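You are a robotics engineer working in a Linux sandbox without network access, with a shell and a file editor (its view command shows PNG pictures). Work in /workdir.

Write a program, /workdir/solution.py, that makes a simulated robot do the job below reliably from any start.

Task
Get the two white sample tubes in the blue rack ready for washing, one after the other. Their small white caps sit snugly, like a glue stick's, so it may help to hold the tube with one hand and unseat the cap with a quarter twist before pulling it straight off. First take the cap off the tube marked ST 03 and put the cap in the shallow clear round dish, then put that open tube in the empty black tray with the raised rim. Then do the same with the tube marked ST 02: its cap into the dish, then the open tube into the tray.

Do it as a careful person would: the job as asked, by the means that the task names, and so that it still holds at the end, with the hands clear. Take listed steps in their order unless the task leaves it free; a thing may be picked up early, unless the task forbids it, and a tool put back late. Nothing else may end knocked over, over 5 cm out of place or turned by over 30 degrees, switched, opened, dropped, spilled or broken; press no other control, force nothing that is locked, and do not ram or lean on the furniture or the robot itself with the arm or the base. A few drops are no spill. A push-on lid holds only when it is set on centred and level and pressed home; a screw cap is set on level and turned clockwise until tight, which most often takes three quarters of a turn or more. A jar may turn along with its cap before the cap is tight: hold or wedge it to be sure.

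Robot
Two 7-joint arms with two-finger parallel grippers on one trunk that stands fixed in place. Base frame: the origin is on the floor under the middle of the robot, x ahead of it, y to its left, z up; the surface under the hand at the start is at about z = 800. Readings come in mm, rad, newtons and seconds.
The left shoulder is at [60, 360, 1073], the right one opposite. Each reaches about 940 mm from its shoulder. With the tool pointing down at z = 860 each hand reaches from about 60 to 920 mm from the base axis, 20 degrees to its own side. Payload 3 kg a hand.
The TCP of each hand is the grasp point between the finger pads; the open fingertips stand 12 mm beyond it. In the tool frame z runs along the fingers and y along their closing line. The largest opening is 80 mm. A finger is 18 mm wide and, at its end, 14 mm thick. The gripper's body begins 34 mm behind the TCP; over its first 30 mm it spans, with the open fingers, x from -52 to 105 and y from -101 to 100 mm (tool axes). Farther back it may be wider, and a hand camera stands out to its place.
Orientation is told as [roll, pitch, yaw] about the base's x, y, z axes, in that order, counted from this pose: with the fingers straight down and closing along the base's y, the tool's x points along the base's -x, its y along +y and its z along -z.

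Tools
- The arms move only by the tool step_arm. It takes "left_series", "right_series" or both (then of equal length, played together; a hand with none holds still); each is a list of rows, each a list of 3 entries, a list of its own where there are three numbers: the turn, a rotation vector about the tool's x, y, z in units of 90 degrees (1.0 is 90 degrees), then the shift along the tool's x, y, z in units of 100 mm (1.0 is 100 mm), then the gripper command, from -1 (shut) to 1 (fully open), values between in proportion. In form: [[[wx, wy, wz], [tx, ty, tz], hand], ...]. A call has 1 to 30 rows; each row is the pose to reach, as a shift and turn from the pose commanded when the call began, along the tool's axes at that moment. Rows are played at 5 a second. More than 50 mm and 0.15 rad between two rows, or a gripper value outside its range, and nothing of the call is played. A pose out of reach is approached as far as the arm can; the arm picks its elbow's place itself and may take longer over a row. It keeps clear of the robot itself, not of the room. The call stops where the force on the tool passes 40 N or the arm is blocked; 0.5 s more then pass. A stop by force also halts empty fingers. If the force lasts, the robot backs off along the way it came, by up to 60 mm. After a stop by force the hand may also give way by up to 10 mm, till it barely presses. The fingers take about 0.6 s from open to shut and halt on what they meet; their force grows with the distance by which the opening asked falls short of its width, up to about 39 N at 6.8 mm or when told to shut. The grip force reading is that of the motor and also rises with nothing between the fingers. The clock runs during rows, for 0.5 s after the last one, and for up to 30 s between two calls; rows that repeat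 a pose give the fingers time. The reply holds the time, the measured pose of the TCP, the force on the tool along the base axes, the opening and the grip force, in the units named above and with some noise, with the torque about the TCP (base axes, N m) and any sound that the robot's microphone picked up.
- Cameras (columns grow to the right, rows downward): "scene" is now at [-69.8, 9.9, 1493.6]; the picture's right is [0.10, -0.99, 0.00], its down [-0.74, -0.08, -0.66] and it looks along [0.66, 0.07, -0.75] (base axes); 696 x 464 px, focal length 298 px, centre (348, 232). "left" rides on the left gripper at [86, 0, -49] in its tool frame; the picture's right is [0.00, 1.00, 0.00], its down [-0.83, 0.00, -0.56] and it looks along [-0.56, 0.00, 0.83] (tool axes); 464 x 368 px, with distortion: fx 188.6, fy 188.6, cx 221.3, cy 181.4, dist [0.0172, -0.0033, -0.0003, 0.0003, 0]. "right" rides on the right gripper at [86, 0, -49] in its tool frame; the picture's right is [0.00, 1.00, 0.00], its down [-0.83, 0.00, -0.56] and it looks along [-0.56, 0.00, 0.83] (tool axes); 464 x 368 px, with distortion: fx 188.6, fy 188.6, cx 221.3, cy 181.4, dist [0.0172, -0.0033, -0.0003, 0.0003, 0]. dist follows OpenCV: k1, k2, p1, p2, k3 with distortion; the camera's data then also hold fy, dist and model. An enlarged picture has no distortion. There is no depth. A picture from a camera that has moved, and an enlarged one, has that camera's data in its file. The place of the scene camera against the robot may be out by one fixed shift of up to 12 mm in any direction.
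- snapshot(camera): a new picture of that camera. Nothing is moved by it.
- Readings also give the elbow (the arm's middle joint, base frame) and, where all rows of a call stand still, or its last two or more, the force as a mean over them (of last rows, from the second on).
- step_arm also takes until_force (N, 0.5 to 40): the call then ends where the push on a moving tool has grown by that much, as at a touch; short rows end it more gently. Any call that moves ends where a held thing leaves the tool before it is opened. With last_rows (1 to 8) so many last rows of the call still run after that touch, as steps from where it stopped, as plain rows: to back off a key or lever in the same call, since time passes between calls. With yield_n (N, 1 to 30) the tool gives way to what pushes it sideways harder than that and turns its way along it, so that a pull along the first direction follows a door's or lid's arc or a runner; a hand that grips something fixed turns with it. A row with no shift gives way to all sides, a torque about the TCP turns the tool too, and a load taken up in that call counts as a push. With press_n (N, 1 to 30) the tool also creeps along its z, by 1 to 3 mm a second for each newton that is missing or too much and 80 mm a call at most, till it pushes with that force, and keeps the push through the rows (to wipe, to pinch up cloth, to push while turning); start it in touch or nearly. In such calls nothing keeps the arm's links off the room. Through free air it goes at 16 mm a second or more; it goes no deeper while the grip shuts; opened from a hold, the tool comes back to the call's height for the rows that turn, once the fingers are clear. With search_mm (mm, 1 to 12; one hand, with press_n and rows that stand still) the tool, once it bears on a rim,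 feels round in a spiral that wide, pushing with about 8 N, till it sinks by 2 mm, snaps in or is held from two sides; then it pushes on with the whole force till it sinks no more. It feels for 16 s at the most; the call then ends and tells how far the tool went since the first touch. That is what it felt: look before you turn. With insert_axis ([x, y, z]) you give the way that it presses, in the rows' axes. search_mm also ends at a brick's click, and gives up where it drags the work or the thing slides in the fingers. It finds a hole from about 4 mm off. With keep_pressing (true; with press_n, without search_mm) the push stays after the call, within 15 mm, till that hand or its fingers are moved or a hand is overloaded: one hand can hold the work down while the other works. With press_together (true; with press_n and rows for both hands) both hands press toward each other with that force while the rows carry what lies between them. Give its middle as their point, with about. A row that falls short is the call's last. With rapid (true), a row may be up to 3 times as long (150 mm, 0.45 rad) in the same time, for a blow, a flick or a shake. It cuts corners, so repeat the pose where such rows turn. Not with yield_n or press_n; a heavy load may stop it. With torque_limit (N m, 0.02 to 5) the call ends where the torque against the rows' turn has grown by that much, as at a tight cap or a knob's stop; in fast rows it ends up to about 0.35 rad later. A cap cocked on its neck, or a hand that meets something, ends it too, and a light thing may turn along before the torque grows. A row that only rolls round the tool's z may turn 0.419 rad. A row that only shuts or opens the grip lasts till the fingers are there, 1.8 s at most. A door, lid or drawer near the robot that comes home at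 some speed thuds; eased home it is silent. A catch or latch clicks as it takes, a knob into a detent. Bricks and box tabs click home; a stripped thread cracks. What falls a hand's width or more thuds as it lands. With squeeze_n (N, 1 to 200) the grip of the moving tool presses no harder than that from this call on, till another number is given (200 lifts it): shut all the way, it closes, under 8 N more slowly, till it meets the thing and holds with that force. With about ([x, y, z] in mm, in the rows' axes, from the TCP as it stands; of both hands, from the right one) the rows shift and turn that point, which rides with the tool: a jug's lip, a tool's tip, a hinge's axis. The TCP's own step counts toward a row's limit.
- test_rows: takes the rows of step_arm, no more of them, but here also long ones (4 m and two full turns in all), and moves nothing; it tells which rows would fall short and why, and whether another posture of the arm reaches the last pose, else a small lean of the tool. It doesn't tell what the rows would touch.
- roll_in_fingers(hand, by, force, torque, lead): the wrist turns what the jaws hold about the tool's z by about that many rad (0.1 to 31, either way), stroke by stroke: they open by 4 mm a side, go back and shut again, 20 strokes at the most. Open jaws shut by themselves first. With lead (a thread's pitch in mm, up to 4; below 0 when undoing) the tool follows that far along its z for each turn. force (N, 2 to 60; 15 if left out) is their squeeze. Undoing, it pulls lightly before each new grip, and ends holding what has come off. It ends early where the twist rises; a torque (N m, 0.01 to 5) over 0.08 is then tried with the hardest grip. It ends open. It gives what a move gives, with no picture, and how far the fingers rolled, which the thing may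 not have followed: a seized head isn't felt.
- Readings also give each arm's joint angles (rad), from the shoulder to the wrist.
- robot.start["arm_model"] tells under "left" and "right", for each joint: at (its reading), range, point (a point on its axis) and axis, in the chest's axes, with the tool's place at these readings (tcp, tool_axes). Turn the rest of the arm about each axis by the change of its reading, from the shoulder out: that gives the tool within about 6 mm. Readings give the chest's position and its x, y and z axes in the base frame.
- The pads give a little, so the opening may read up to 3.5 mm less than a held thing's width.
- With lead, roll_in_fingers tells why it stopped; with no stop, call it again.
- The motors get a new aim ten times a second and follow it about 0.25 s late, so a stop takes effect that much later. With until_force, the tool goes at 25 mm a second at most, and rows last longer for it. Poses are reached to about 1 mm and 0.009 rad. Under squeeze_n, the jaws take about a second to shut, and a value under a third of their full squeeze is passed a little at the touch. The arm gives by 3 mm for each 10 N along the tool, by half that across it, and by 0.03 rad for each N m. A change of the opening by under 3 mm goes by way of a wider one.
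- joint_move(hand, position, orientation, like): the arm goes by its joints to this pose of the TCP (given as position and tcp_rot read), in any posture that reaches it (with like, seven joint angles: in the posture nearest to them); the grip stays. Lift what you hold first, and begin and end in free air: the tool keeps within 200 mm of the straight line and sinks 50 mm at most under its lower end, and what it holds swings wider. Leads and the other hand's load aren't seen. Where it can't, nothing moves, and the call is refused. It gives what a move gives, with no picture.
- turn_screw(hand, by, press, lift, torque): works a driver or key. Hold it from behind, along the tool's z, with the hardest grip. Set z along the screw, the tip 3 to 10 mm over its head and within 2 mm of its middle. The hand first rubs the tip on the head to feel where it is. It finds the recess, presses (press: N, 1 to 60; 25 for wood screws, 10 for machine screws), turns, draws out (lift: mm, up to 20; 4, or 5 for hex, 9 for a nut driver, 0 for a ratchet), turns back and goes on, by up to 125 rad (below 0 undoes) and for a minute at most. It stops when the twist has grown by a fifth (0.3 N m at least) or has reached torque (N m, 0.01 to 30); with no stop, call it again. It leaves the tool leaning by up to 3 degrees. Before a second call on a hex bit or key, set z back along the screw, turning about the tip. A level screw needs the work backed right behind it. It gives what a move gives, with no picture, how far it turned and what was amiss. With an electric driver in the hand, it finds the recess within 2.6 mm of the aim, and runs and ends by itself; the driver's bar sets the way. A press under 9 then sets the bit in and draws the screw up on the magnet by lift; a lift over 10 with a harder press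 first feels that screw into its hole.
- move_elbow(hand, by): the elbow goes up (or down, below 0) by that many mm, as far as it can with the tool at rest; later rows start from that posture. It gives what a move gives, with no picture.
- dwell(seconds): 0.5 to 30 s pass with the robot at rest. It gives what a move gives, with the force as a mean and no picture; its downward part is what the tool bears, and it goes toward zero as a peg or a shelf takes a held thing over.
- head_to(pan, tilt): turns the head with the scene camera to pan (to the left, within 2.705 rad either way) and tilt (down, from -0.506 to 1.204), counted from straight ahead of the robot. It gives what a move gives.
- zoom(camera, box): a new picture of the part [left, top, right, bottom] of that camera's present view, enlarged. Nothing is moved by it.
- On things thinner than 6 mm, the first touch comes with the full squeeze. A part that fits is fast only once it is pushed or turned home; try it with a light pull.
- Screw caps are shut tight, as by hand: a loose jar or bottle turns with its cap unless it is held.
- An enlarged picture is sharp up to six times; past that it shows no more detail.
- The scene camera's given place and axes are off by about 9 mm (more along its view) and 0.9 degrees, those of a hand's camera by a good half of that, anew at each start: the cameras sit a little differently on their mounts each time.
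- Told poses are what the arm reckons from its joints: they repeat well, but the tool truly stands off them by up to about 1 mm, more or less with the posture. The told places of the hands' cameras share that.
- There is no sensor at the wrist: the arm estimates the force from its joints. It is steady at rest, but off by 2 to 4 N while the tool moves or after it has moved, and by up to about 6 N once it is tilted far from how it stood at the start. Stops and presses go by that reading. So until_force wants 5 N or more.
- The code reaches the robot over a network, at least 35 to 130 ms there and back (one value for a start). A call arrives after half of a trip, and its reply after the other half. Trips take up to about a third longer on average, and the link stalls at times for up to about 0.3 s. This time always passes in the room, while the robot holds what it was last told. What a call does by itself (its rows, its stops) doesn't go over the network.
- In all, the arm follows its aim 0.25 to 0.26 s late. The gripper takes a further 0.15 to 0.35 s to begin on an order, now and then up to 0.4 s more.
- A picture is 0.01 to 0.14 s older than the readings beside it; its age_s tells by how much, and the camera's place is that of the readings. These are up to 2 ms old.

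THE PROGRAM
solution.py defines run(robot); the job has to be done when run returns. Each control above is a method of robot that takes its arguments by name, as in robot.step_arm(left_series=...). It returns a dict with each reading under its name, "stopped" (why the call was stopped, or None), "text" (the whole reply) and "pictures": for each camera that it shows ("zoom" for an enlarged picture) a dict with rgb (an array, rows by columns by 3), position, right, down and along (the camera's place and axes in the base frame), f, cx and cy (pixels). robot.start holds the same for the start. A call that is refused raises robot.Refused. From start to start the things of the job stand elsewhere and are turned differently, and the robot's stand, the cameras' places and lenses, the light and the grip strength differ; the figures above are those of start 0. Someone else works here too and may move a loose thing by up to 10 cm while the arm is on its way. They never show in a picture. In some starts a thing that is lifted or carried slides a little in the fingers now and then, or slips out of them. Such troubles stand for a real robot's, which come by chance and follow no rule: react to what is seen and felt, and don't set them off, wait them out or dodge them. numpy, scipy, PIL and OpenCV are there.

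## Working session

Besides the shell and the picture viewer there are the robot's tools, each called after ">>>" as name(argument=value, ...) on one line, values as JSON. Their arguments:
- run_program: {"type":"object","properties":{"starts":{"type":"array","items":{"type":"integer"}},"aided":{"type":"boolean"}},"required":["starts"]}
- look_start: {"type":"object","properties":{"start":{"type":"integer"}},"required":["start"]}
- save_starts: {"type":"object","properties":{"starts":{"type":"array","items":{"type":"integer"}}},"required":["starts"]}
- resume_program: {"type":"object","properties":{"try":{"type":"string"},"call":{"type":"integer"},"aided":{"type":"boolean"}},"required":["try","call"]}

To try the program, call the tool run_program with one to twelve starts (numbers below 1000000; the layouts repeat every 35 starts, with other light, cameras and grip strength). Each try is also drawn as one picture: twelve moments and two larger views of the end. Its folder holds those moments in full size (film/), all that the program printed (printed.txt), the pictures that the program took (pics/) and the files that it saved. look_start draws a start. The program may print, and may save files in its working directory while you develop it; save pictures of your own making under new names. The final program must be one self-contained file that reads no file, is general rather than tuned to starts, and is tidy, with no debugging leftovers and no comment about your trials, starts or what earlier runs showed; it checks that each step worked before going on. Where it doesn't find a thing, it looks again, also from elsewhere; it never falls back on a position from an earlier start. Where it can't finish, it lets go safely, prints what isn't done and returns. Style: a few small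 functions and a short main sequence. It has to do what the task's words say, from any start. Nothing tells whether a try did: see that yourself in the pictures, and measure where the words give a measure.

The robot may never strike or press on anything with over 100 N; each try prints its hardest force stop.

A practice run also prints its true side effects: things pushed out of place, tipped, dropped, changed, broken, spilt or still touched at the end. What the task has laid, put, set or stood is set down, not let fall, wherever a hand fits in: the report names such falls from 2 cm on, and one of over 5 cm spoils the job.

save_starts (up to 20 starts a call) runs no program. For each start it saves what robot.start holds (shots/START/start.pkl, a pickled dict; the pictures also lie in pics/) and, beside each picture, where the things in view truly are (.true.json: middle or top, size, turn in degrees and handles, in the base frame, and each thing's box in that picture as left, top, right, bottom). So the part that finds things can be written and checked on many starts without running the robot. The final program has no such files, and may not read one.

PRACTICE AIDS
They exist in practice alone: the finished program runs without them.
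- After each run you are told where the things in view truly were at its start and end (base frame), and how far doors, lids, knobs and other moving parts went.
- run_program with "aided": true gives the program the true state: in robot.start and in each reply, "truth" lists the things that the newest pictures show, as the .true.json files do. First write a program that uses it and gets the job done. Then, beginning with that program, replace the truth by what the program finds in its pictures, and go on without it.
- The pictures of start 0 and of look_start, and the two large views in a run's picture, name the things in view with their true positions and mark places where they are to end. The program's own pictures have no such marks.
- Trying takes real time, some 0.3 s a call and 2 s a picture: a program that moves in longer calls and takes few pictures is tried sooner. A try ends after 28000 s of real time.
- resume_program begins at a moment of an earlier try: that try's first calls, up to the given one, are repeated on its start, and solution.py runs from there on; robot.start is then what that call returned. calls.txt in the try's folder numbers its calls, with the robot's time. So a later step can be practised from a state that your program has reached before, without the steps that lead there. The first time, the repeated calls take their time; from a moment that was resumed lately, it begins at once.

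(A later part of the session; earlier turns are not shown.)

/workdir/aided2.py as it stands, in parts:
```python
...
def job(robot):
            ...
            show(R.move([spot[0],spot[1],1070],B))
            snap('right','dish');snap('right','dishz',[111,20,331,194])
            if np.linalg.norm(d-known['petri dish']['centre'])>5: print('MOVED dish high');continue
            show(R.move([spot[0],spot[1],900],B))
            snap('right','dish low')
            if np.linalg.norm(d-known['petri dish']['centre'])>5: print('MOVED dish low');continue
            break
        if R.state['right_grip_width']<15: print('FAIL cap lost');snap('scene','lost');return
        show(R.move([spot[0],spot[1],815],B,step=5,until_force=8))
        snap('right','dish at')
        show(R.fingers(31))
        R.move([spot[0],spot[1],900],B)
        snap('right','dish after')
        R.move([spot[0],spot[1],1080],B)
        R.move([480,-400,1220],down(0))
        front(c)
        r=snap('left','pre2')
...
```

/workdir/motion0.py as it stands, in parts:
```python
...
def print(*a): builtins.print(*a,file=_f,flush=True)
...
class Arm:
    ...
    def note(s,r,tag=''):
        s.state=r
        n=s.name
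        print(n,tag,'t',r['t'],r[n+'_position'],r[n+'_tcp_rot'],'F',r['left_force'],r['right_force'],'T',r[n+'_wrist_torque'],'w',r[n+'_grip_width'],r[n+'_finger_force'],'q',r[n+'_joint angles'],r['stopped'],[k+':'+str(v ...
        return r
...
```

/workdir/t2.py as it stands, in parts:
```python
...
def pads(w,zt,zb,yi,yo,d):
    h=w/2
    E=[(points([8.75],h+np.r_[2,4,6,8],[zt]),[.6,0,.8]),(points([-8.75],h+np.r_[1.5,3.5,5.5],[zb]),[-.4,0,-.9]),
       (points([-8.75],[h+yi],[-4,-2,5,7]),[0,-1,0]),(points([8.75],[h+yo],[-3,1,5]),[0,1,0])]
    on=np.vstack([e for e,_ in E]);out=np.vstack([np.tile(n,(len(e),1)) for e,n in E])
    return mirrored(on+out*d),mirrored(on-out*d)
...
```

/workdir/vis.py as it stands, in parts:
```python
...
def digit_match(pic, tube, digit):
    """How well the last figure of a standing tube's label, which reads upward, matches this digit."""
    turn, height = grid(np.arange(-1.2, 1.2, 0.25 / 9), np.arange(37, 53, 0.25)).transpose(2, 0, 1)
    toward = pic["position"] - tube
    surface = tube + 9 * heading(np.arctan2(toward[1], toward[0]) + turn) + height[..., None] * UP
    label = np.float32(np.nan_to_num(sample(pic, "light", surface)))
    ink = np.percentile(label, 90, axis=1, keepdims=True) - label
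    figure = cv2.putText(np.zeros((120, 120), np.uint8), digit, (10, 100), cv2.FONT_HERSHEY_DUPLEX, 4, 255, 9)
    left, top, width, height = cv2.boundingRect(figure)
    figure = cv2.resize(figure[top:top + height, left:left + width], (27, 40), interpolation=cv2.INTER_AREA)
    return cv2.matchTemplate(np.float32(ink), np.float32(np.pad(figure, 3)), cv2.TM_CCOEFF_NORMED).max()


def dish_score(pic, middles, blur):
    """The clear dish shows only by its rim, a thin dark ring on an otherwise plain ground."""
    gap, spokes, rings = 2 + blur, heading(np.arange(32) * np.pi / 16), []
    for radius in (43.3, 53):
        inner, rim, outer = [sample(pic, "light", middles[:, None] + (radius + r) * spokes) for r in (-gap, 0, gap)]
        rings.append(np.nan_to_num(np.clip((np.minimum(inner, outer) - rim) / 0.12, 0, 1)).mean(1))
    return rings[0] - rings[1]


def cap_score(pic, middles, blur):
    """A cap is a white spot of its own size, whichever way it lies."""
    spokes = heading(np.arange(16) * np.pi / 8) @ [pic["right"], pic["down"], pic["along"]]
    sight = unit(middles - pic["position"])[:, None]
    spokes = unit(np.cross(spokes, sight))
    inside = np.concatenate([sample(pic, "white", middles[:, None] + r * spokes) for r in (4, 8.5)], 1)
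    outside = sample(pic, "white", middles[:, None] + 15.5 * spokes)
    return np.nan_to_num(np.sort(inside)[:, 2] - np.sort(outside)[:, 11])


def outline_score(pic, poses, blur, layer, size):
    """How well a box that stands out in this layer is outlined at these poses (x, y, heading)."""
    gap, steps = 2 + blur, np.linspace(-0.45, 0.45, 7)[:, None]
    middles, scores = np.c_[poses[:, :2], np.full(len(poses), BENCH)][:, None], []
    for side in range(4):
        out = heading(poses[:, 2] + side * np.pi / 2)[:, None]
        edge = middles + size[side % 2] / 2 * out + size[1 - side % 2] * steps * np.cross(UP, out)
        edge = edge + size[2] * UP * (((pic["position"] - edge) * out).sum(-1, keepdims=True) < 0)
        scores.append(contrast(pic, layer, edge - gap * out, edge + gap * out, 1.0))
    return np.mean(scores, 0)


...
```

```bash
cd /workdir && cat > main.py <<'E'
"""Uncap the sample tubes ST 03 and ST 02: each cap goes into the dish, each open tube into the tray.

Things are found by projecting simple models of them into the pictures and searching for the best
match. Lengths are in mm and angles in rad, in the base frame unless said otherwise.
"""
from functools import partial

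import cv2
import numpy as np
from scipy import ndimage
from scipy.spatial.transform import Rotation

UP = np.array([0.0, 0.0, 1.0])
FINGERS_DOWN = np.diag([-1.0, 1.0, -1.0])
BENCH = 800.0
RACK, TRAY = (270, 84, 8), (230, 160, 25)
SOCKETS = (-99, -33, 33, 99)
DISH_RADIUS, DISH_RIM = 43.3, BENCH + 14
STANDING, LYING = BENCH + 103, BENCH + 17  # height of a tube's middle
CAP_RADIUS, TUBE_RADIUS, TUBE_HALF = 11, 9, 95


class Trouble(Exception):
    """A step did not work out."""


# ---------------------------------------------------------------- geometry

def grid(*axes):
    return np.stack(np.meshgrid(*axes, indexing="ij"), -1).astype(float)


def points(*axes):
    return grid(*axes).reshape(-1, len(axes))


def unit(vectors):
    return vectors / np.linalg.norm(vectors, axis=-1, keepdims=True)


def heading(angles):
    return np.stack([np.cos(angles), np.sin(angles), np.zeros_like(angles)], -1)


def at(places, height):
    """The points at this height over places that begin with x and y."""
    return np.asarray(places)[..., :2] @ np.eye(2, 3) + height * UP


def distance(one, other):
    return np.linalg.norm(one[:2] - other[:2])


def turn(axis, angle):
    return Rotation.from_euler(axis, angle).as_matrix()


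def down(yaw):
    """Tool axes with the fingers pointing down."""
    return turn("z", yaw) @ FINGERS_DOWN


def ahead(dip):
    """Tool axes with the fingers pointing ahead and the camera on top."""
    return turn("y", np.pi / 2 + dip) @ turn("z", np.pi)


def search(score, middle, reach, step, rounds=4):
    """Coarse-to-fine search for the best parameters; score also gets the present step as its slack."""
    reach, step = np.array(reach, float), np.array(step, float)
    for _ in range(rounds):
        trials = middle + points(*[np.arange(-r, r + s / 2, s) for r, s in zip(reach, step)])
        scores = np.concatenate([score(part, step[0]) for part in np.array_split(trials, len(trials) // 2000 + 1)])
        middle, reach, step = trials[scores.argmax()], np.minimum(reach, 2 * step), step / 2
    return middle, scores.max()


# ---------------------------------------------------------------- pictures

def pixels(pic, spots):
    ray = spots - pic["position"]
    depth = np.maximum(ray @ pic["along"], 1.0)
    x, y = ray @ pic["right"] / depth, ray @ pic["down"] / depth
    k1, k2 = pic.get("dist", (0, 0))[:2]
    r2 = np.minimum(x * x + y * y, 4)
    scale = pic["f"] * (1 + k1 * r2 + k2 * r2 * r2)
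    return x * scale + pic["cx"], y * scale + pic["cy"]


def layered(pic):
    """The picture with log-scale layers in which light, white, black or blue things stand out."""
    log = np.log(cv2.GaussianBlur(np.float32(pic["rgb"]), (0, 0), 0.6) + 8)
    blue = log[..., 2] - log[..., 0]
    return dict(pic, light=log.mean(2), white=log.min(2) - 1.5 * np.ptp(log, axis=2),
                black=2 * np.minimum(blue, 0) - log[..., 0], blue=blue)


def photo(robot, camera, middle=None, reach=None):
    """A new picture: the whole view, or enlarged to what lies within reach of a middle."""
    pic = robot.snapshot(camera=camera)["pictures"][camera]
    if middle is not None:
        corners = np.transpose(pixels(pic, middle + points(*[(-r, r) for r in reach])))
        low, high = np.maximum(corners.min(0), 0), np.minimum(corners.max(0), pic["rgb"].shape[1::-1])
        if (high - low).min() > 20:
            pic = robot.zoom(camera=camera, box=[int(v) for v in (*low, *high)])["pictures"]["zoom"]
    return layered(pic)


def sample(pic, layer, spots):
    """A layer's values where these points in space appear; NaN where they are out of sight."""
    u, v = pixels(pic, spots)
    return ndimage.map_coordinates(pic[layer], [v - 0.5, u - 0.5], order=1, cval=np.nan)


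def contrast(pic, layer, edge, toward):
    """From -1 to 1: how clearly the layer steps up across these edge points, in this direction."""
    step = sample(pic, layer, edge + toward) - sample(pic, layer, edge - toward)
    return np.nan_to_num(np.tanh(1.2 * step)).mean(-1)


# ---------------------------------------------------------------- models of the things

def pad_score(pic, arm, shifts, slack):
    """How well the black finger pads match if the camera sits this far off, along the tool's axes."""
    scores = []
    for side in (-1, 1):
        for x, y, z, out in (([8.75], [2, 4, 6, 8], [8.6], [0.6, 0, 0.8]), ([-8.75], [2, 4, 6], [-6], [-0.4, 0, -0.9]),
                             ([-8.75], [0.2], [-4, -2, 5, 7], [0, -side, 0]), ([8.75], [9.2], [-3, 1, 5], [0, side, 0])):
            edge = points(x, side * (arm.width / 2 + np.array(y)), z) - shifts[:, None]
            scores.append(contrast(pic, "light", arm.place(edge), arm.axes @ out * max(slack, 0.7)))
    return np.mean(scores, 0)


def outline_score(layer, size, pic, poses, slack):
    """How well a box that stands out in this layer is outlined at these poses (x, y, heading)."""
    scores, steps = [], np.linspace(-0.45, 0.45, 7)[:, None]
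    for side in range(4):
        out = heading(poses[:, 2] + side * np.pi / 2)[:, None]
        edge = at(poses, BENCH)[:, None] + size[side % 2] / 2 * out + size[1 - side % 2] * steps * np.cross(UP, out)
        facing_away = ((pic["position"] - edge) * out).sum(-1, keepdims=True) < 0
        scores.append(contrast(pic, layer, edge + size[2] * UP * facing_away, -(2 + 0.6 * slack) * out))
    return np.mean(scores, 0)


def dish_score(pic, middles, slack):
    """The clear dish shows only by its rim, a thin dark ring on an otherwise plain ground."""
    gap, spokes, rings = 2 + slack, heading(np.arange(32) * np.pi / 16), []
    for radius in (DISH_RADIUS, DISH_RADIUS + 10):
        inner, rim, outer = [sample(pic, "light", middles[:, None] + (radius + r) * spokes) for r in (-gap, 0, gap)]
        rings.append(np.nan_to_num(np.clip((np.minimum(inner, outer) - rim) / 0.12, 0, 1)).mean(1))
    return rings[0] - rings[1]


def cap_score(pic, middles, slack):
    """A cap is a white spot of its own size, whichever way it lies."""
    spokes = heading(np.arange(16) * np.pi / 8) @ [pic["right"], pic["down"], pic["along"]]
    spokes = unit(np.cross(spokes, (middles - pic["position"])[:, None]))
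    core, inside, outside = [sample(pic, "white", middles[:, None] + r * spokes) for r in (4, 8.5, 15 + slack)]
    return np.nan_to_num(np.percentile(np.c_[core, inside], 8, 1) - np.percentile(outside, 70, 1))


def tube_score(pic, middles, axes, slack):
    """Matches the white body, dark neck and grey ring of tubes with these foot-to-mouth axes."""
    middles, axes = middles[:, None], np.broadcast_to(axes, middles.shape)[:, None]
    across = unit(np.cross(axes, pic["position"] - middles))
    frames = np.concatenate([axes, across, np.cross(across, axes)], 1)
    gap, scores = max(slack, 1.2), []
    for height, white_side in ((82, 1), (67.7, -1), (-9, 1)):
        edge = middles + [[height, -5, 7.5], [height, 0, 9], [height, 5, 7.5]] @ frames
        scores.append(contrast(pic, "light", edge, white_side * gap * axes))
    for side in (-1, 1):
        for heights in (np.arange(0, 32, 8), np.arange(32, 65, 8)):
            edge = middles + points(heights, [TUBE_RADIUS * side], [0]) @ frames
            scores.append(contrast(pic, "white", edge, -side * gap * across))
    return np.mean(scores, 0)


def digit_score(pic, tube, digit):
    """How well the last figure of a standing tube's label, which reads upward, matches this digit."""
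    angle, height = grid(np.arange(-1.2, 1.2, 0.25 / TUBE_RADIUS), np.arange(37, 53, 0.25)).transpose(2, 0, 1)
    x, y, _ = pic["position"] - tube
    surface = tube + TUBE_RADIUS * heading(np.arctan2(y, x) + angle) + height[..., None] * UP
    label = np.nan_to_num(sample(pic, "light", surface))
    ink = np.percentile(label, 90, axis=1, keepdims=True) - label
    figure = cv2.putText(np.zeros((120, 120), np.uint8), digit, (10, 100), cv2.FONT_HERSHEY_DUPLEX, 4, 255, 9)
    left, top, wide, high = cv2.boundingRect(figure)
    figure = cv2.resize(figure[top:top + high, left:left + wide], (27, 40), interpolation=cv2.INTER_AREA)
    return cv2.matchTemplate(np.float32(ink), np.float32(np.pad(figure, 3)), cv2.TM_CCOEFF_NORMED).max()


# Each fit gives the best place within reach and its score; from SEEN on, the thing counts as found.
SEEN = 0.33


def fit_rack(pic, near, reach):
    return search(partial(outline_score, "blue", RACK, pic), at(near, 0), (reach, reach, 1.6), (12, 12, 0.15))


def fit_tray(pic, near, reach):
    return search(partial(outline_score, "black", TRAY, pic), at(near, 0), (reach, reach, 1.6), (10, 10, 0.12))


def fit_dish(pic, near, reach):
    return search(partial(dish_score, pic), at(near, DISH_RIM), (reach, reach, 0), (2.5, 2.5, 1))


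def fit_cap(pic, near, reach):
    return search(partial(cap_score, pic), at(near, DISH_RIM), (reach, reach, 0), (2, 2, 1))


def fit_standing(pics, near, reach):
    def score(middles, slack):
        return np.mean([tube_score(pic, middles, UP, slack) for pic in pics], 0)
    return search(score, at(near, STANDING), (reach, reach, 4), (4, 4, 4), 5)


def fit_lying(pic, near, reach):
    def score(poses, slack):
        return tube_score(pic, at(poses, LYING), heading(poses[:, 2]) - 0.06 * UP, slack)
    return search(score, at(near, 0), (reach, reach, np.pi), (5, 5, 0.1))


def fit_held(pic, arm):
    """The middle of the tube in the fingers (tool axes) and its tilt about their closing line."""
    def pose(slides):
        axes = heading(slides[:, 1])[:, [0, 2, 1]]
        return slides[:, :1] * axes + [0, 0, 2], axes

    def score(slides, slack):
        middles, axes = pose(slides)
        return tube_score(pic, arm.place(middles), axes @ arm.axes.T, slack)
    best, quality = search(score, np.array([-25, 0]), (50, 0.4), (2, 0.05))
    if quality < SEEN:
        raise Trouble("the tube is not seen in the fingers")
    return pose(best[None])[0][0], best[1]


# ---------------------------------------------------------------- arms

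class Arm:
    def __init__(self, robot, name):
        self.robot, self.name, self.grip, self.camera_shift = robot, name, 1.0, np.zeros(3)
        self.note(robot.start)

    def note(self, reply):
        self.position = np.array(reply[self.name + "_position"])
        self.axes = turn("xyz", reply[self.name + "_tcp_rot"]) @ FINGERS_DOWN
        self.width, self.force = reply[self.name + "_grip_width"], np.array(reply[self.name + "_force"])
        return reply

    @property
    def holding(self):
        return self.grip == -1 and self.width > 10

    def place(self, spots):
        return self.position + spots @ self.axes.T

    def play(self, shift, spin, count, **options):
        """Shifts and turns the tool evenly over so many rows; only a guarded call may stop early."""
        shift, spin = shift @ self.axes / 100, spin @ self.axes / (np.pi / 2)
        rows = [[(spin * i / count).tolist(), (shift * i / count).tolist(), self.grip] for i in range(1, count + 1)]
        reply = self.note(self.robot.step_arm(**{self.name + "_series": rows}, **options))
        if reply["stopped"] and "until_force" not in options:
            raise Trouble(reply["stopped"])
        return reply

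    def move(self, position, axes=None, step=40, **options):
        axes = self.axes if axes is None else axes
        shift, spin = position - self.position, Rotation.from_matrix(axes @ self.axes.T).as_rotvec()
        count = int(max(np.linalg.norm(shift) / step, np.linalg.norm(spin) / 0.12)) + 1
        reply = self.play(shift, spin, min(count, 30), **options)
        if not reply["stopped"] and np.linalg.norm(position - self.position) > 15:
            raise Trouble(f"the {self.name} hand does not reach its place")

    def jump(self, position, axes, posture):
        angles = Rotation.from_matrix(axes @ FINGERS_DOWN).as_euler("xyz")
        reply = self.note(self.robot.joint_move(hand=self.name, position=[float(v) for v in position],
                                                orientation=angles.tolist(), like=[float(v) for v in posture]))
        if reply["stopped"]:
            raise Trouble(reply["stopped"])

    def fingers(self, opening):
        self.grip = opening / 40 - 1
        self.play(0 * UP, 0 * UP, 2)

    def rise(self, height=BENCH + 270):
        self.move(at(self.position, max(height, self.position[2])))

    def look(self, middle=None, reach=None):
        pic = photo(self.robot, self.name, middle, reach)
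        return dict(pic, position=pic["position"] + self.axes @ self.camera_shift)

    def calibrate(self):
        """Finds where the hand's camera truly sits from where it sees the finger pads."""
        pic = photo(self.robot, self.name, self.position, (30, 65, 25))
        self.camera_shift, quality = search(partial(pad_score, pic, self), np.zeros(3), (14, 14, 14), (2, 2, 2))
        if quality < SEEN:
            raise Trouble(f"the {self.name} camera does not see its fingers")


# ---------------------------------------------------------------- the job

class Job:
    def __init__(self, robot):
        self.robot, self.left, self.right = robot, Arm(robot, "left"), Arm(robot, "right")
        self.places, self.standing, self.caps, self.lane = {}, [], 0, None

    def prepare(self):
        self.left.calibrate()
        self.right.calibrate()
        self.robot.head_to(pan=-0.05, tilt=0.85)

    def leave_rack(self):
        """Backs the left hand out to where it can change between its level and its downward posture."""
        stage = self.stage()
        self.left.move(np.r_[stage[0] + 45, self.left.position[1], self.left.position[2] + 20], step=25)
        self.left.move(stage, ahead(0.5))

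    def stage(self):
        return at(self.places[fit_rack], BENCH + 210) + [-170, 60, 0]

    def park_left(self):
        home = np.array([470, 400, BENCH + 380])
        if np.linalg.norm(self.left.position - home) > 20:
            if self.left.axes[2, 2] > -0.7:
                self.leave_rack()
            else:
                self.left.rise(BENCH + 240)
            self.left.jump(home, down(-1.5), [-0.1, -0.3, 0, 2.1, 0, 1.3, -1.6])

    def park(self):
        home = np.array([480, -400, BENCH + 420])
        if np.linalg.norm(self.right.position - home) > 20:
            self.right.rise()
            self.right.move(home, down(0))
        self.park_left()

    def survey(self, fit, name):
        """Finds a thing with the scene camera: where it was last seen, else anywhere on the bench."""
        known = [self.places[fit]] if fit in self.places else []
        for pan, middles in ((-0.05, known), (-0.05, points([440, 720], [-420, -140, 140, 420])),
                             (-0.6, points([350, 600], [-650, -400])), (0.6, points([350, 600], [400, 650]))):
            if len(middles):
                self.robot.head_to(pan=pan, tilt=0.85)
                if fit is fit_dish:
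                    fits = [fit(photo(self.robot, "scene", at(m, BENCH), (190, 190, 0)), m, 140) for m in middles]
                else:
                    pic = photo(self.robot, "scene")
                    fits = [fit(pic, m, 140) for m in middles]
                place, quality = max(fits, key=lambda found: found[1])
                if quality > SEEN:
                    self.places[fit] = place
                    return place
                self.park()
        raise Trouble(f"the {name} is not found")

    def find_tube(self, digit):
        """Brings the left hand in front of the standing tube whose label ends in this digit."""
        left = self.left
        self.park()
        rack = self.survey(fit_rack, "rack")
        left.jump(self.stage(), ahead(0.5), [0.9, 0.1, -0.1, 2.3, -1.7, 0.8, -0.9])
        left.fingers(50)
        views = []
        for side in (60, -60):
            left.move(at(rack, BENCH + 120) + [-125, side, 0], ahead(0))
            views.append(left.look(at(rack, BENCH + 140), (20, 135, 70)))
        fits = [fit_standing(views, rack + offset * heading(rack[2]), 28) for offset in SOCKETS]
        self.standing = [tube for tube, quality in fits if quality > SEEN]
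        for tube in self.standing:
            if max("23", key=lambda d: max(digit_score(view, tube, d) for view in views)) == digit:
                left.move(at(tube, BENCH + 120) - [70, 0, 0], ahead(0), step=25)
                close = left.look(at(tube, BENCH + 140), (10, 50, 70))
                tube, _ = fit_standing(views + [close], tube, 4)
                if tube_score(close, tube[None], UP, 2)[0] < SEEN:
                    raise Trouble("the tube has moved")
                return tube
        return None

    def grip_tube(self, tube, height, dip):
        self.left.move(at(tube, height) - [3.5, 0, 0], ahead(dip), step=12)
        self.left.fingers(0)
        if not 14 < self.left.width < 24:
            self.left.fingers(50)
            raise Trouble("the fingers did not close on the tube")

    def twist_off(self, tube):
        """Grips the cap aslant, so that the pads get a purchase on it, twists it and pulls it straight up."""
        right, aslant = self.right, down(0.3) @ turn("x", 0.21)
        right.fingers(50)
        right.move(at(tube, BENCH + 330) - [0, 50, 0], down(0.3))
        right.move(at(tube, BENCH + 250), aslant)
        right.move(at(tube, BENCH + 188), aslant, step=12)
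        right.fingers(0)
        heard = [right.play(0 * UP, 1.67 * UP, 16).get("heard")]
        for pull in [20] + [3] * 8:
            heard.append(right.play(pull * UP, 0 * UP, min(pull, 10)).get("heard"))
            if right.force[2] > -8:
                break
        else:
            right.move(right.position - 35 * UP, step=5, until_force=40)
            right.fingers(50)
        right.rise()
        return right.holding or "pop" in str(heard)

    def uncap(self, digit):
        tube = self.find_tube(digit)
        if tube is None:
            raise Trouble("the tube is not found in the rack")
        self.grip_tube(tube, BENCH + 92, 0.04)
        try:
            if not self.twist_off(tube):
                raise Trouble("the cap stays on")
        finally:
            if self.right.position[2] < BENCH + 225:
                self.right.fingers(50)
            self.left.fingers(50)

    def caps_in(self, pic, dish):
        spots = at(dish, DISH_RIM) + points(np.arange(-33, 34, 1.5), np.arange(-33, 34, 1.5), [0])
        spots = spots[np.linalg.norm(spots - dish, axis=1) < DISH_RADIUS - 8]
        scores, caps = cap_score(pic, spots, 0), []
        while scores.max() > SEEN:
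            caps.append(spots[scores.argmax()])
            scores[np.linalg.norm(spots - caps[-1], axis=1) < 17] = 0
        return caps

    def plan_release(self, dish, caps):
        """The spot in the dish and the hand's yaw that keep clear of the rim, the other cap and the tubes."""
        plans = points(np.arange(-20, 21, 2), np.arange(-20, 21, 2), np.linspace(-1.6, 1.6, 33))
        spots, forward = dish + at(plans, 0), -heading(plans[:, 2])

        def offset(thing):
            return ((thing - spots) * forward).sum(1), ((thing - spots) * np.cross(UP, forward)).sum(1)

        def clearance(thing, middle, half_x, half_y):
            x, y = offset(thing)
            return np.hypot(np.maximum(abs(x - middle) - half_x, 0), np.maximum(abs(y) - half_y, 0)) - CAP_RADIUS
        x, y = offset(dish)
        inside = [DISH_RADIUS - 1 - np.hypot(abs(x) + 9, abs(y) + 30)]
        inside += [clearance(cap, 0, 11, 30) for cap in caps or [dish - 14 * forward]]
        above = [np.full(len(plans), 35.0)]
        above += [clearance(tube, *part) for tube in self.standing for part in ((0, 45, 102), (55, 55, 25))]
        best = (3 * np.min(inside, 0) + np.min(above, 0) - 10 * abs(plans[:, 2])).argmax()
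        return spots[best], down(plans[best, 2])

    def over_dish(self):
        """Brings the right hand low over a free spot in the dish, following the dish if it has moved."""
        right, dish = self.right, self.places[fit_dish]
        for _ in range(4):
            right.rise()
            right.move(at(dish, BENCH + 270), self.plan_release(dish, [])[1])
            pic = right.look(dish, (170, 170, 0))
            dish, quality = fit_dish(pic, dish, 130)
            if quality < SEEN:
                self.park()
                dish = self.survey(fit_dish, "dish")
                continue
            self.places[fit_dish] = dish
            spot, axes = self.plan_release(dish, self.caps_in(pic, dish)[:self.caps])
            right.move(at(spot, BENCH + 270), axes)
            right.move(at(spot, BENCH + 100), axes, step=25)
            close, quality = fit_dish(right.look(), dish, 12)
            if quality > SEEN and distance(close, dish) < 8:
                return spot + close - dish, axes
        raise Trouble("the dish is not where it was seen")

    def release_cap(self):
        right = self.right
        right.look(right.position, (25, 25, 25))
        right.fingers(31)
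        right.look(right.position, (25, 25, 25))
        right.rise(right.position[2] + 7)
        right.look(right.position, (25, 25, 25))

    def put_cap(self, digit):
        right = self.right
        self.park_left()
        if not right.holding:
            raise Trouble("the cap is lost")
        spot, axes = self.over_dish()
        right.move(at(spot, BENCH + 45), axes, step=10, until_force=8)
        right.move(at(spot, BENCH + 18), axes, step=3, until_force=6)
        if right.position[2] > BENCH + 23:
            right.rise()
            raise Trouble("the hand met something over the dish")
        self.release_cap()
        right.rise()
        pic = right.look(spot, (100, 100, 0))
        dish, quality = fit_dish(pic, spot, 60)
        if quality < SEEN or len(self.caps_in(pic, dish)) <= self.caps:
            raise Trouble("the cap is not seen in the dish")
        self.caps += 1

    def lift_tube(self, digit):
        tube = self.find_tube(digit)
        if tube is None:
            raise Trouble("the tube is lost")
        self.grip_tube(tube, BENCH + 113, 0)
        self.left.move(self.left.position + 80 * UP, step=15)
        middle, _ = fit_held(self.left.look(), self.left)
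        self.left.rise(BENCH + 85 + TUBE_HALF - middle[0])
        self.leave_rack()

    def look_past_tube(self):
        """A picture from the left hand in which the held tube is blanked out of the black layer."""
        pic = self.left.look()
        outline = self.left.place(np.array([[-100, -15, 0], [-100, 15, 0], [110, 12, 0], [110, -12, 0]]))
        cv2.fillConvexPoly(pic["black"], np.int32(np.transpose(pixels(pic, outline))), np.nan)
        return pic

    def swing_over(self, pose, height=BENCH + 240):
        """Brings the left hand over a pose (x, y, heading), its x axis one way or the other along the heading."""
        bearing = np.arctan2(pose[1] - 360, pose[0] - 60)
        yaw = bearing - 3.3 + (pose[2] - bearing + 3.3) % np.pi
        self.left.jump(at(pose, height) - 25 * heading(yaw), down(yaw), [-bearing, -0.1, 0, 2.2, 0, 1, yaw - bearing])
        return yaw

    def over_tray(self):
        """Brings the left hand low over the tray, following the tray if it has moved."""
        left, tray = self.left, self.places[fit_tray]
        for _ in range(4):
            yaw = self.swing_over(tray)
            for height, allowed in ((200, 40), (120, 10)):
                left.move(at(tray, BENCH + height) - 25 * heading(yaw), down(yaw))
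                pic, before = self.look_past_tube(), tray
                tray, quality = fit_tray(pic, tray, 120)
                yaw += (tray[2] - yaw + np.pi / 2) % np.pi - np.pi / 2
                if quality < SEEN or distance(tray, before) > allowed:
                    break
            else:
                self.places[fit_tray] = tray
                return tray, yaw, pic
            self.park()
            tray = self.survey(fit_tray, "tray")
        raise Trouble("the tray is not where it was seen")

    def put_tube(self, digit):
        left = self.left
        self.park()
        self.survey(fit_tray, "tray")
        if not left.holding:
            self.lift_tube(digit)
        tray, yaw, pic = self.over_tray()
        middle, tilt = fit_held(pic, left)
        axes, across = down(yaw) @ turn("y", np.clip(tilt - 0.06, -0.2, 0.3)), heading(yaw + np.pi / 2)
        free = tray - self.places[fit_rack] if self.lane is None else -self.lane
        lane = across * np.copysign(33, across @ free)
        goal = at(tray, LYING) + lane - axes @ middle
        left.move(goal + 45 * UP, axes)
        left.move(goal - 3 * UP, axes, step=3, until_force=6)
        if left.position[2] > goal[2] + 8:
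            raise Trouble("the tube met something over the tray")
        left.fingers(32)
        left.rise(BENCH + 240)
        pic = left.look()
        tray, _ = fit_tray(pic, tray, 30)
        tube, quality = fit_lying(pic, tray + lane, 20)
        if quality < SEEN:
            raise Trouble("the tube is not seen in the tray")
        self.lane = lane


def attempt(step, *args):
    for tries_left in (2, 1, 0):
        try:
            return step(*args)
        except Trouble:
            if not tries_left:
                raise


def run(robot):
    job = Job(robot)
    job.prepare()
    job.park()
    job.survey(fit_dish, "dish")
    for digit in "32":
        for step in (job.uncap, job.put_cap, job.put_tube):
            attempt(step, digit)
    job.park()
E
cat > dev.py <<'E'


# ================= development wrapper
import pickle as _pk, sys as _sys, traceback as _tb
_log=open('log.txt','w');_SH=[];_last={};_truth={}
def _p(*a): print(*a,file=_log,flush=True)
def _where():
    f=_sys._getframe(2);n=[]
    while f:
        if f.f_globals is globals() and not f.f_code.co_name.startswith(('_','<')) and f.f_code.co_name not in('run','attempt','photo','look','play','move'): n.append(f.f_code.co_name)
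        f=f.f_back
    return n[:3][::-1]
def _short(r):
    return ' '.join(f"{t['name'].split()[-1]}{[int(v) for v in t['centre']]}/{int(t['yaw'])}/{t['tilt']}".replace(' ','') for t in r.get('truth',[]) if t['name'] in('sample tube','tube cap','petri dish','black tube tray','blue tube rack') and 'centre' in t and 'tilt' in t)
class _Proxy:
    def __init__(s,r): s._r=r;_last.update(r.start)
    def __getattr__(s,n):
        a=getattr(s._r,n)
        if n in('start','Refused'): return a
        def _call(**k):
            r=a(**k);w=_where();_last['n']=_last.get('n',0)+1
            if n in('snapshot','zoom'):
                c=k['camera'];h=c if c!='scene' else 'left'
                if n=='zoom': _SH.pop()
                _SH.append(dict(tag=w[-1] if w else '',path=w,cam=c,pic=list(r['pictures'].values())[0],truth=r.get('truth',[]),pos=np.array(_last[h+'_position']),axes=turn('xyz',_last[h+'_tcp_rot'])@FINGERS_DOWN,width=_last[h+'_grip_width'],shift=_truth.get(c)))
                if n=='snapshot': _p('#%d'%_last['n'],'PIC',len(_SH)-1,c,'/'.join(w),_short(r))
            else:
                _last.update(r);h='left' if 'left_series' in k or k.get('hand')=='left' else 'right'
                extra=[f'{q}:{v}'[:160] for q,v in r.items() if not q.startswith(('left_','right_','chest','head','stopped','stops so')) and q not in('t','text','truth','pictures')]
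                _p('#%d'%_last['n'],r['t'],h,'/'.join(w),n if n!='step_arm' else '',r[h+'_position'],'F',r[h+'_force'],'w',r[h+'_grip_width'],r[h+'_finger_force'],'STOP '+r['stopped'][:110] if r['stopped'] else '',*extra)
                if r.get('truth'): _p('      ',_short(r))
            return r
        return _call
def _wrap(name):
    f=globals()[name]
    def _g(*a,**k):
        r=f(*a,**k)
        _p('   FIT',name,*[np.round(v,2).tolist() for v in (r if isinstance(r,tuple) else (r,))],*[v for v in a if isinstance(v,str)]);return r
    globals()[name]=_g
for _n in [n for n in list(globals()) if n.startswith('fit_') or n in('digit_score','caps_in','likeness')]: _wrap(_n)
_cal=Arm.calibrate
def _cal2(s,*a): _cal(s,*a);_truth[s.name]=s.camera_shift;_p('   CAL',s.name,s.camera_shift)
Arm.calibrate=_cal2
def _tinit(s,*a): Exception.__init__(s,*a);_p('TROUBLE',*a)
Trouble.__init__=_tinit
_run=run
def run(robot):
    try: _run(_Proxy(robot));_p('END')
    except Exception: _p('CRASH',_tb.format_exc())
    finally: _pk.dump(_SH,open('shots.pkl','wb'))
E
cat main.py dev.py > solution.py; python -c "
import main,numpy as np
from motion0 import side
print(np.allclose(main.ahead(.3),side(0,.3)))"
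```

```text
True
```

>>> run_program(starts=[35,40], aided=true)

```text
start 35: the program ran to its end; ended at 217 s after 203 calls; force stops 0; side effects: none; picture: runs/019_start35/film.png
truly, at the start (base frame, mm): sample tube middle [684.0, -164.0, 903.0], turned -105.0 degrees; petri dish middle [529.0, -448.0, 807.0], turned 149.0 degrees; black tube tray top [469.0, 239.0, 802.0], turned 25.0 degrees; sample tube middle [684.0, -98.0, 903.0], turned -80.0 degrees; tube cap middle [684.0, -164.0, 995.0], turned -105.0 degrees; tube cap middle [684.0, -98.0, 995.0], turned -80.0 degrees; black tube tray middle [469.0, 239.0, 812.0], turned 25.0 degrees; tester power switch middle [886.0, -303.0, 891.0], turned to -0.0 degrees (shut 0.0, open 18.0); green test button middle [888.0, -460.0, 890.0], slid to -0.0 (shut 0.0, open 4.0); grey rock core middle [695.0, -501.0, 809.0], turned -90.0 degrees
truly, at the end (base frame, mm): sample tube middle [437.0, 233.0, 817.0], turned 27.0 degrees; petri dish middle [533.0, -449.0, 807.0], turned 144.0 degrees; black tube tray top [469.0, 239.0, 802.0], turned 25.0 degrees; sample tube middle [500.0, 255.0, 817.0], turned 24.0 degrees; black tube tray middle [469.0, 239.0, 812.0], turned 25.0 degrees; tube cap middle [526.0, -438.0, 812.0], turned -140.0 degrees; tube cap middle [552.0, -446.0, 812.0], turned -98.0 degrees; crust crumb middle [669.0, 287.0, 804.0], turned -37.0 degrees; crust crumb middle [655.0, 259.0, 804.0], turned -71.0 degrees; crust crumb middle [704.0, 371.0, 804.0], turned 0.0 degrees; crust crumb middle [707.0, 415.0, 804.0], turned -38.0 degrees
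truly, parts that move: tester power switch turns from 0 (shut) to 18 (open) degrees: -0 at the start, -0 to -0 on the way, -0 at the end; green test button slides from 0 (shut) to 4 (open) mm: -0 at the start, -0 to -0 on the way, -0 at the end; tester lid turns from 0 (shut) to 100 (open) degrees: -0 at the start, -0 to -0 on the way, -0 at the end; vent valve turns from 0 (shut) to 90 (open) degrees: 0 at the start, 0 to 0 on the way, 0 at the end; bench scale tare button slides from 0 (shut) to 2 (open) mm: -0 at the start, -0 to -0 on the way, -0 at the end

start 40: the program ran to its end; ended at 145 s after 128 calls; force stops 0; side effects: tube is still touched; picture: runs/019_start40/film.png
truly, at the start (base frame, mm): sample tube middle [684.0, -214.0, 903.0], turned -105.0 degrees; petri dish middle [693.0, -343.0, 807.0], turned -116.0 degrees; black tube tray top [498.0, -14.0, 802.0], turned 9.0 degrees; sample tube middle [684.0, -148.0, 903.0], turned -80.0 degrees; tube cap middle [684.0, -214.0, 995.0], turned -105.0 degrees; tube cap middle [684.0, -148.0, 995.0], turned -80.0 degrees; black tube tray middle [498.0, -14.0, 812.0], turned 9.0 degrees; grey rock core middle [695.0, -551.0, 809.0], turned -90.0 degrees; tester power switch middle [886.0, -353.0, 891.0], turned to -0.0 degrees (shut 0.0, open 18.0); brown rock core middle [695.0, -591.0, 809.0], turned -90.0 degrees; blue tube rack middle [680.0, -115.0, 819.0], turned -90.0 degrees; white core tray middle [695.0, -590.0, 806.0], turned -90.0 degrees
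truly, at the end (base frame, mm): sample tube middle [493.0, 1.0, 915.0], turned 5.0 degrees; petri dish middle [693.0, -343.0, 807.0], turned -116.0 degrees; black tube tray top [498.0, -14.0, 802.0], turned 9.0 degrees; sample tube middle [686.0, -150.0, 903.0], turned -80.0 degrees; black tube tray middle [498.0, -14.0, 812.0], turned 9.0 degrees; blue tube rack middle [681.0, -118.0, 819.0], turned -90.0 degrees; tube cap middle [686.0, -150.0, 995.0], turned -80.0 degrees; crust crumb middle [734.0, 248.0, 804.0], turned 28.0 degrees; tube cap middle [683.0, -352.0, 813.0], turned -84.0 degrees
truly, parts that move: tester power switch turns from 0 (shut) to 18 (open) degrees: -0 at the start, -0 to -0 on the way, -0 at the end; green test button slides from 0 (shut) to 4 (open) mm: -0 at the start, -0 to -0 on the way, -0 at the end; tester lid turns from 0 (shut) to 100 (open) degrees: -0 at the start, -0 to -0 on the way, -0 at the end; vent valve turns from 0 (shut) to 90 (open) degrees: 0 at the start, 0 to 0 on the way, 0 at the end
```

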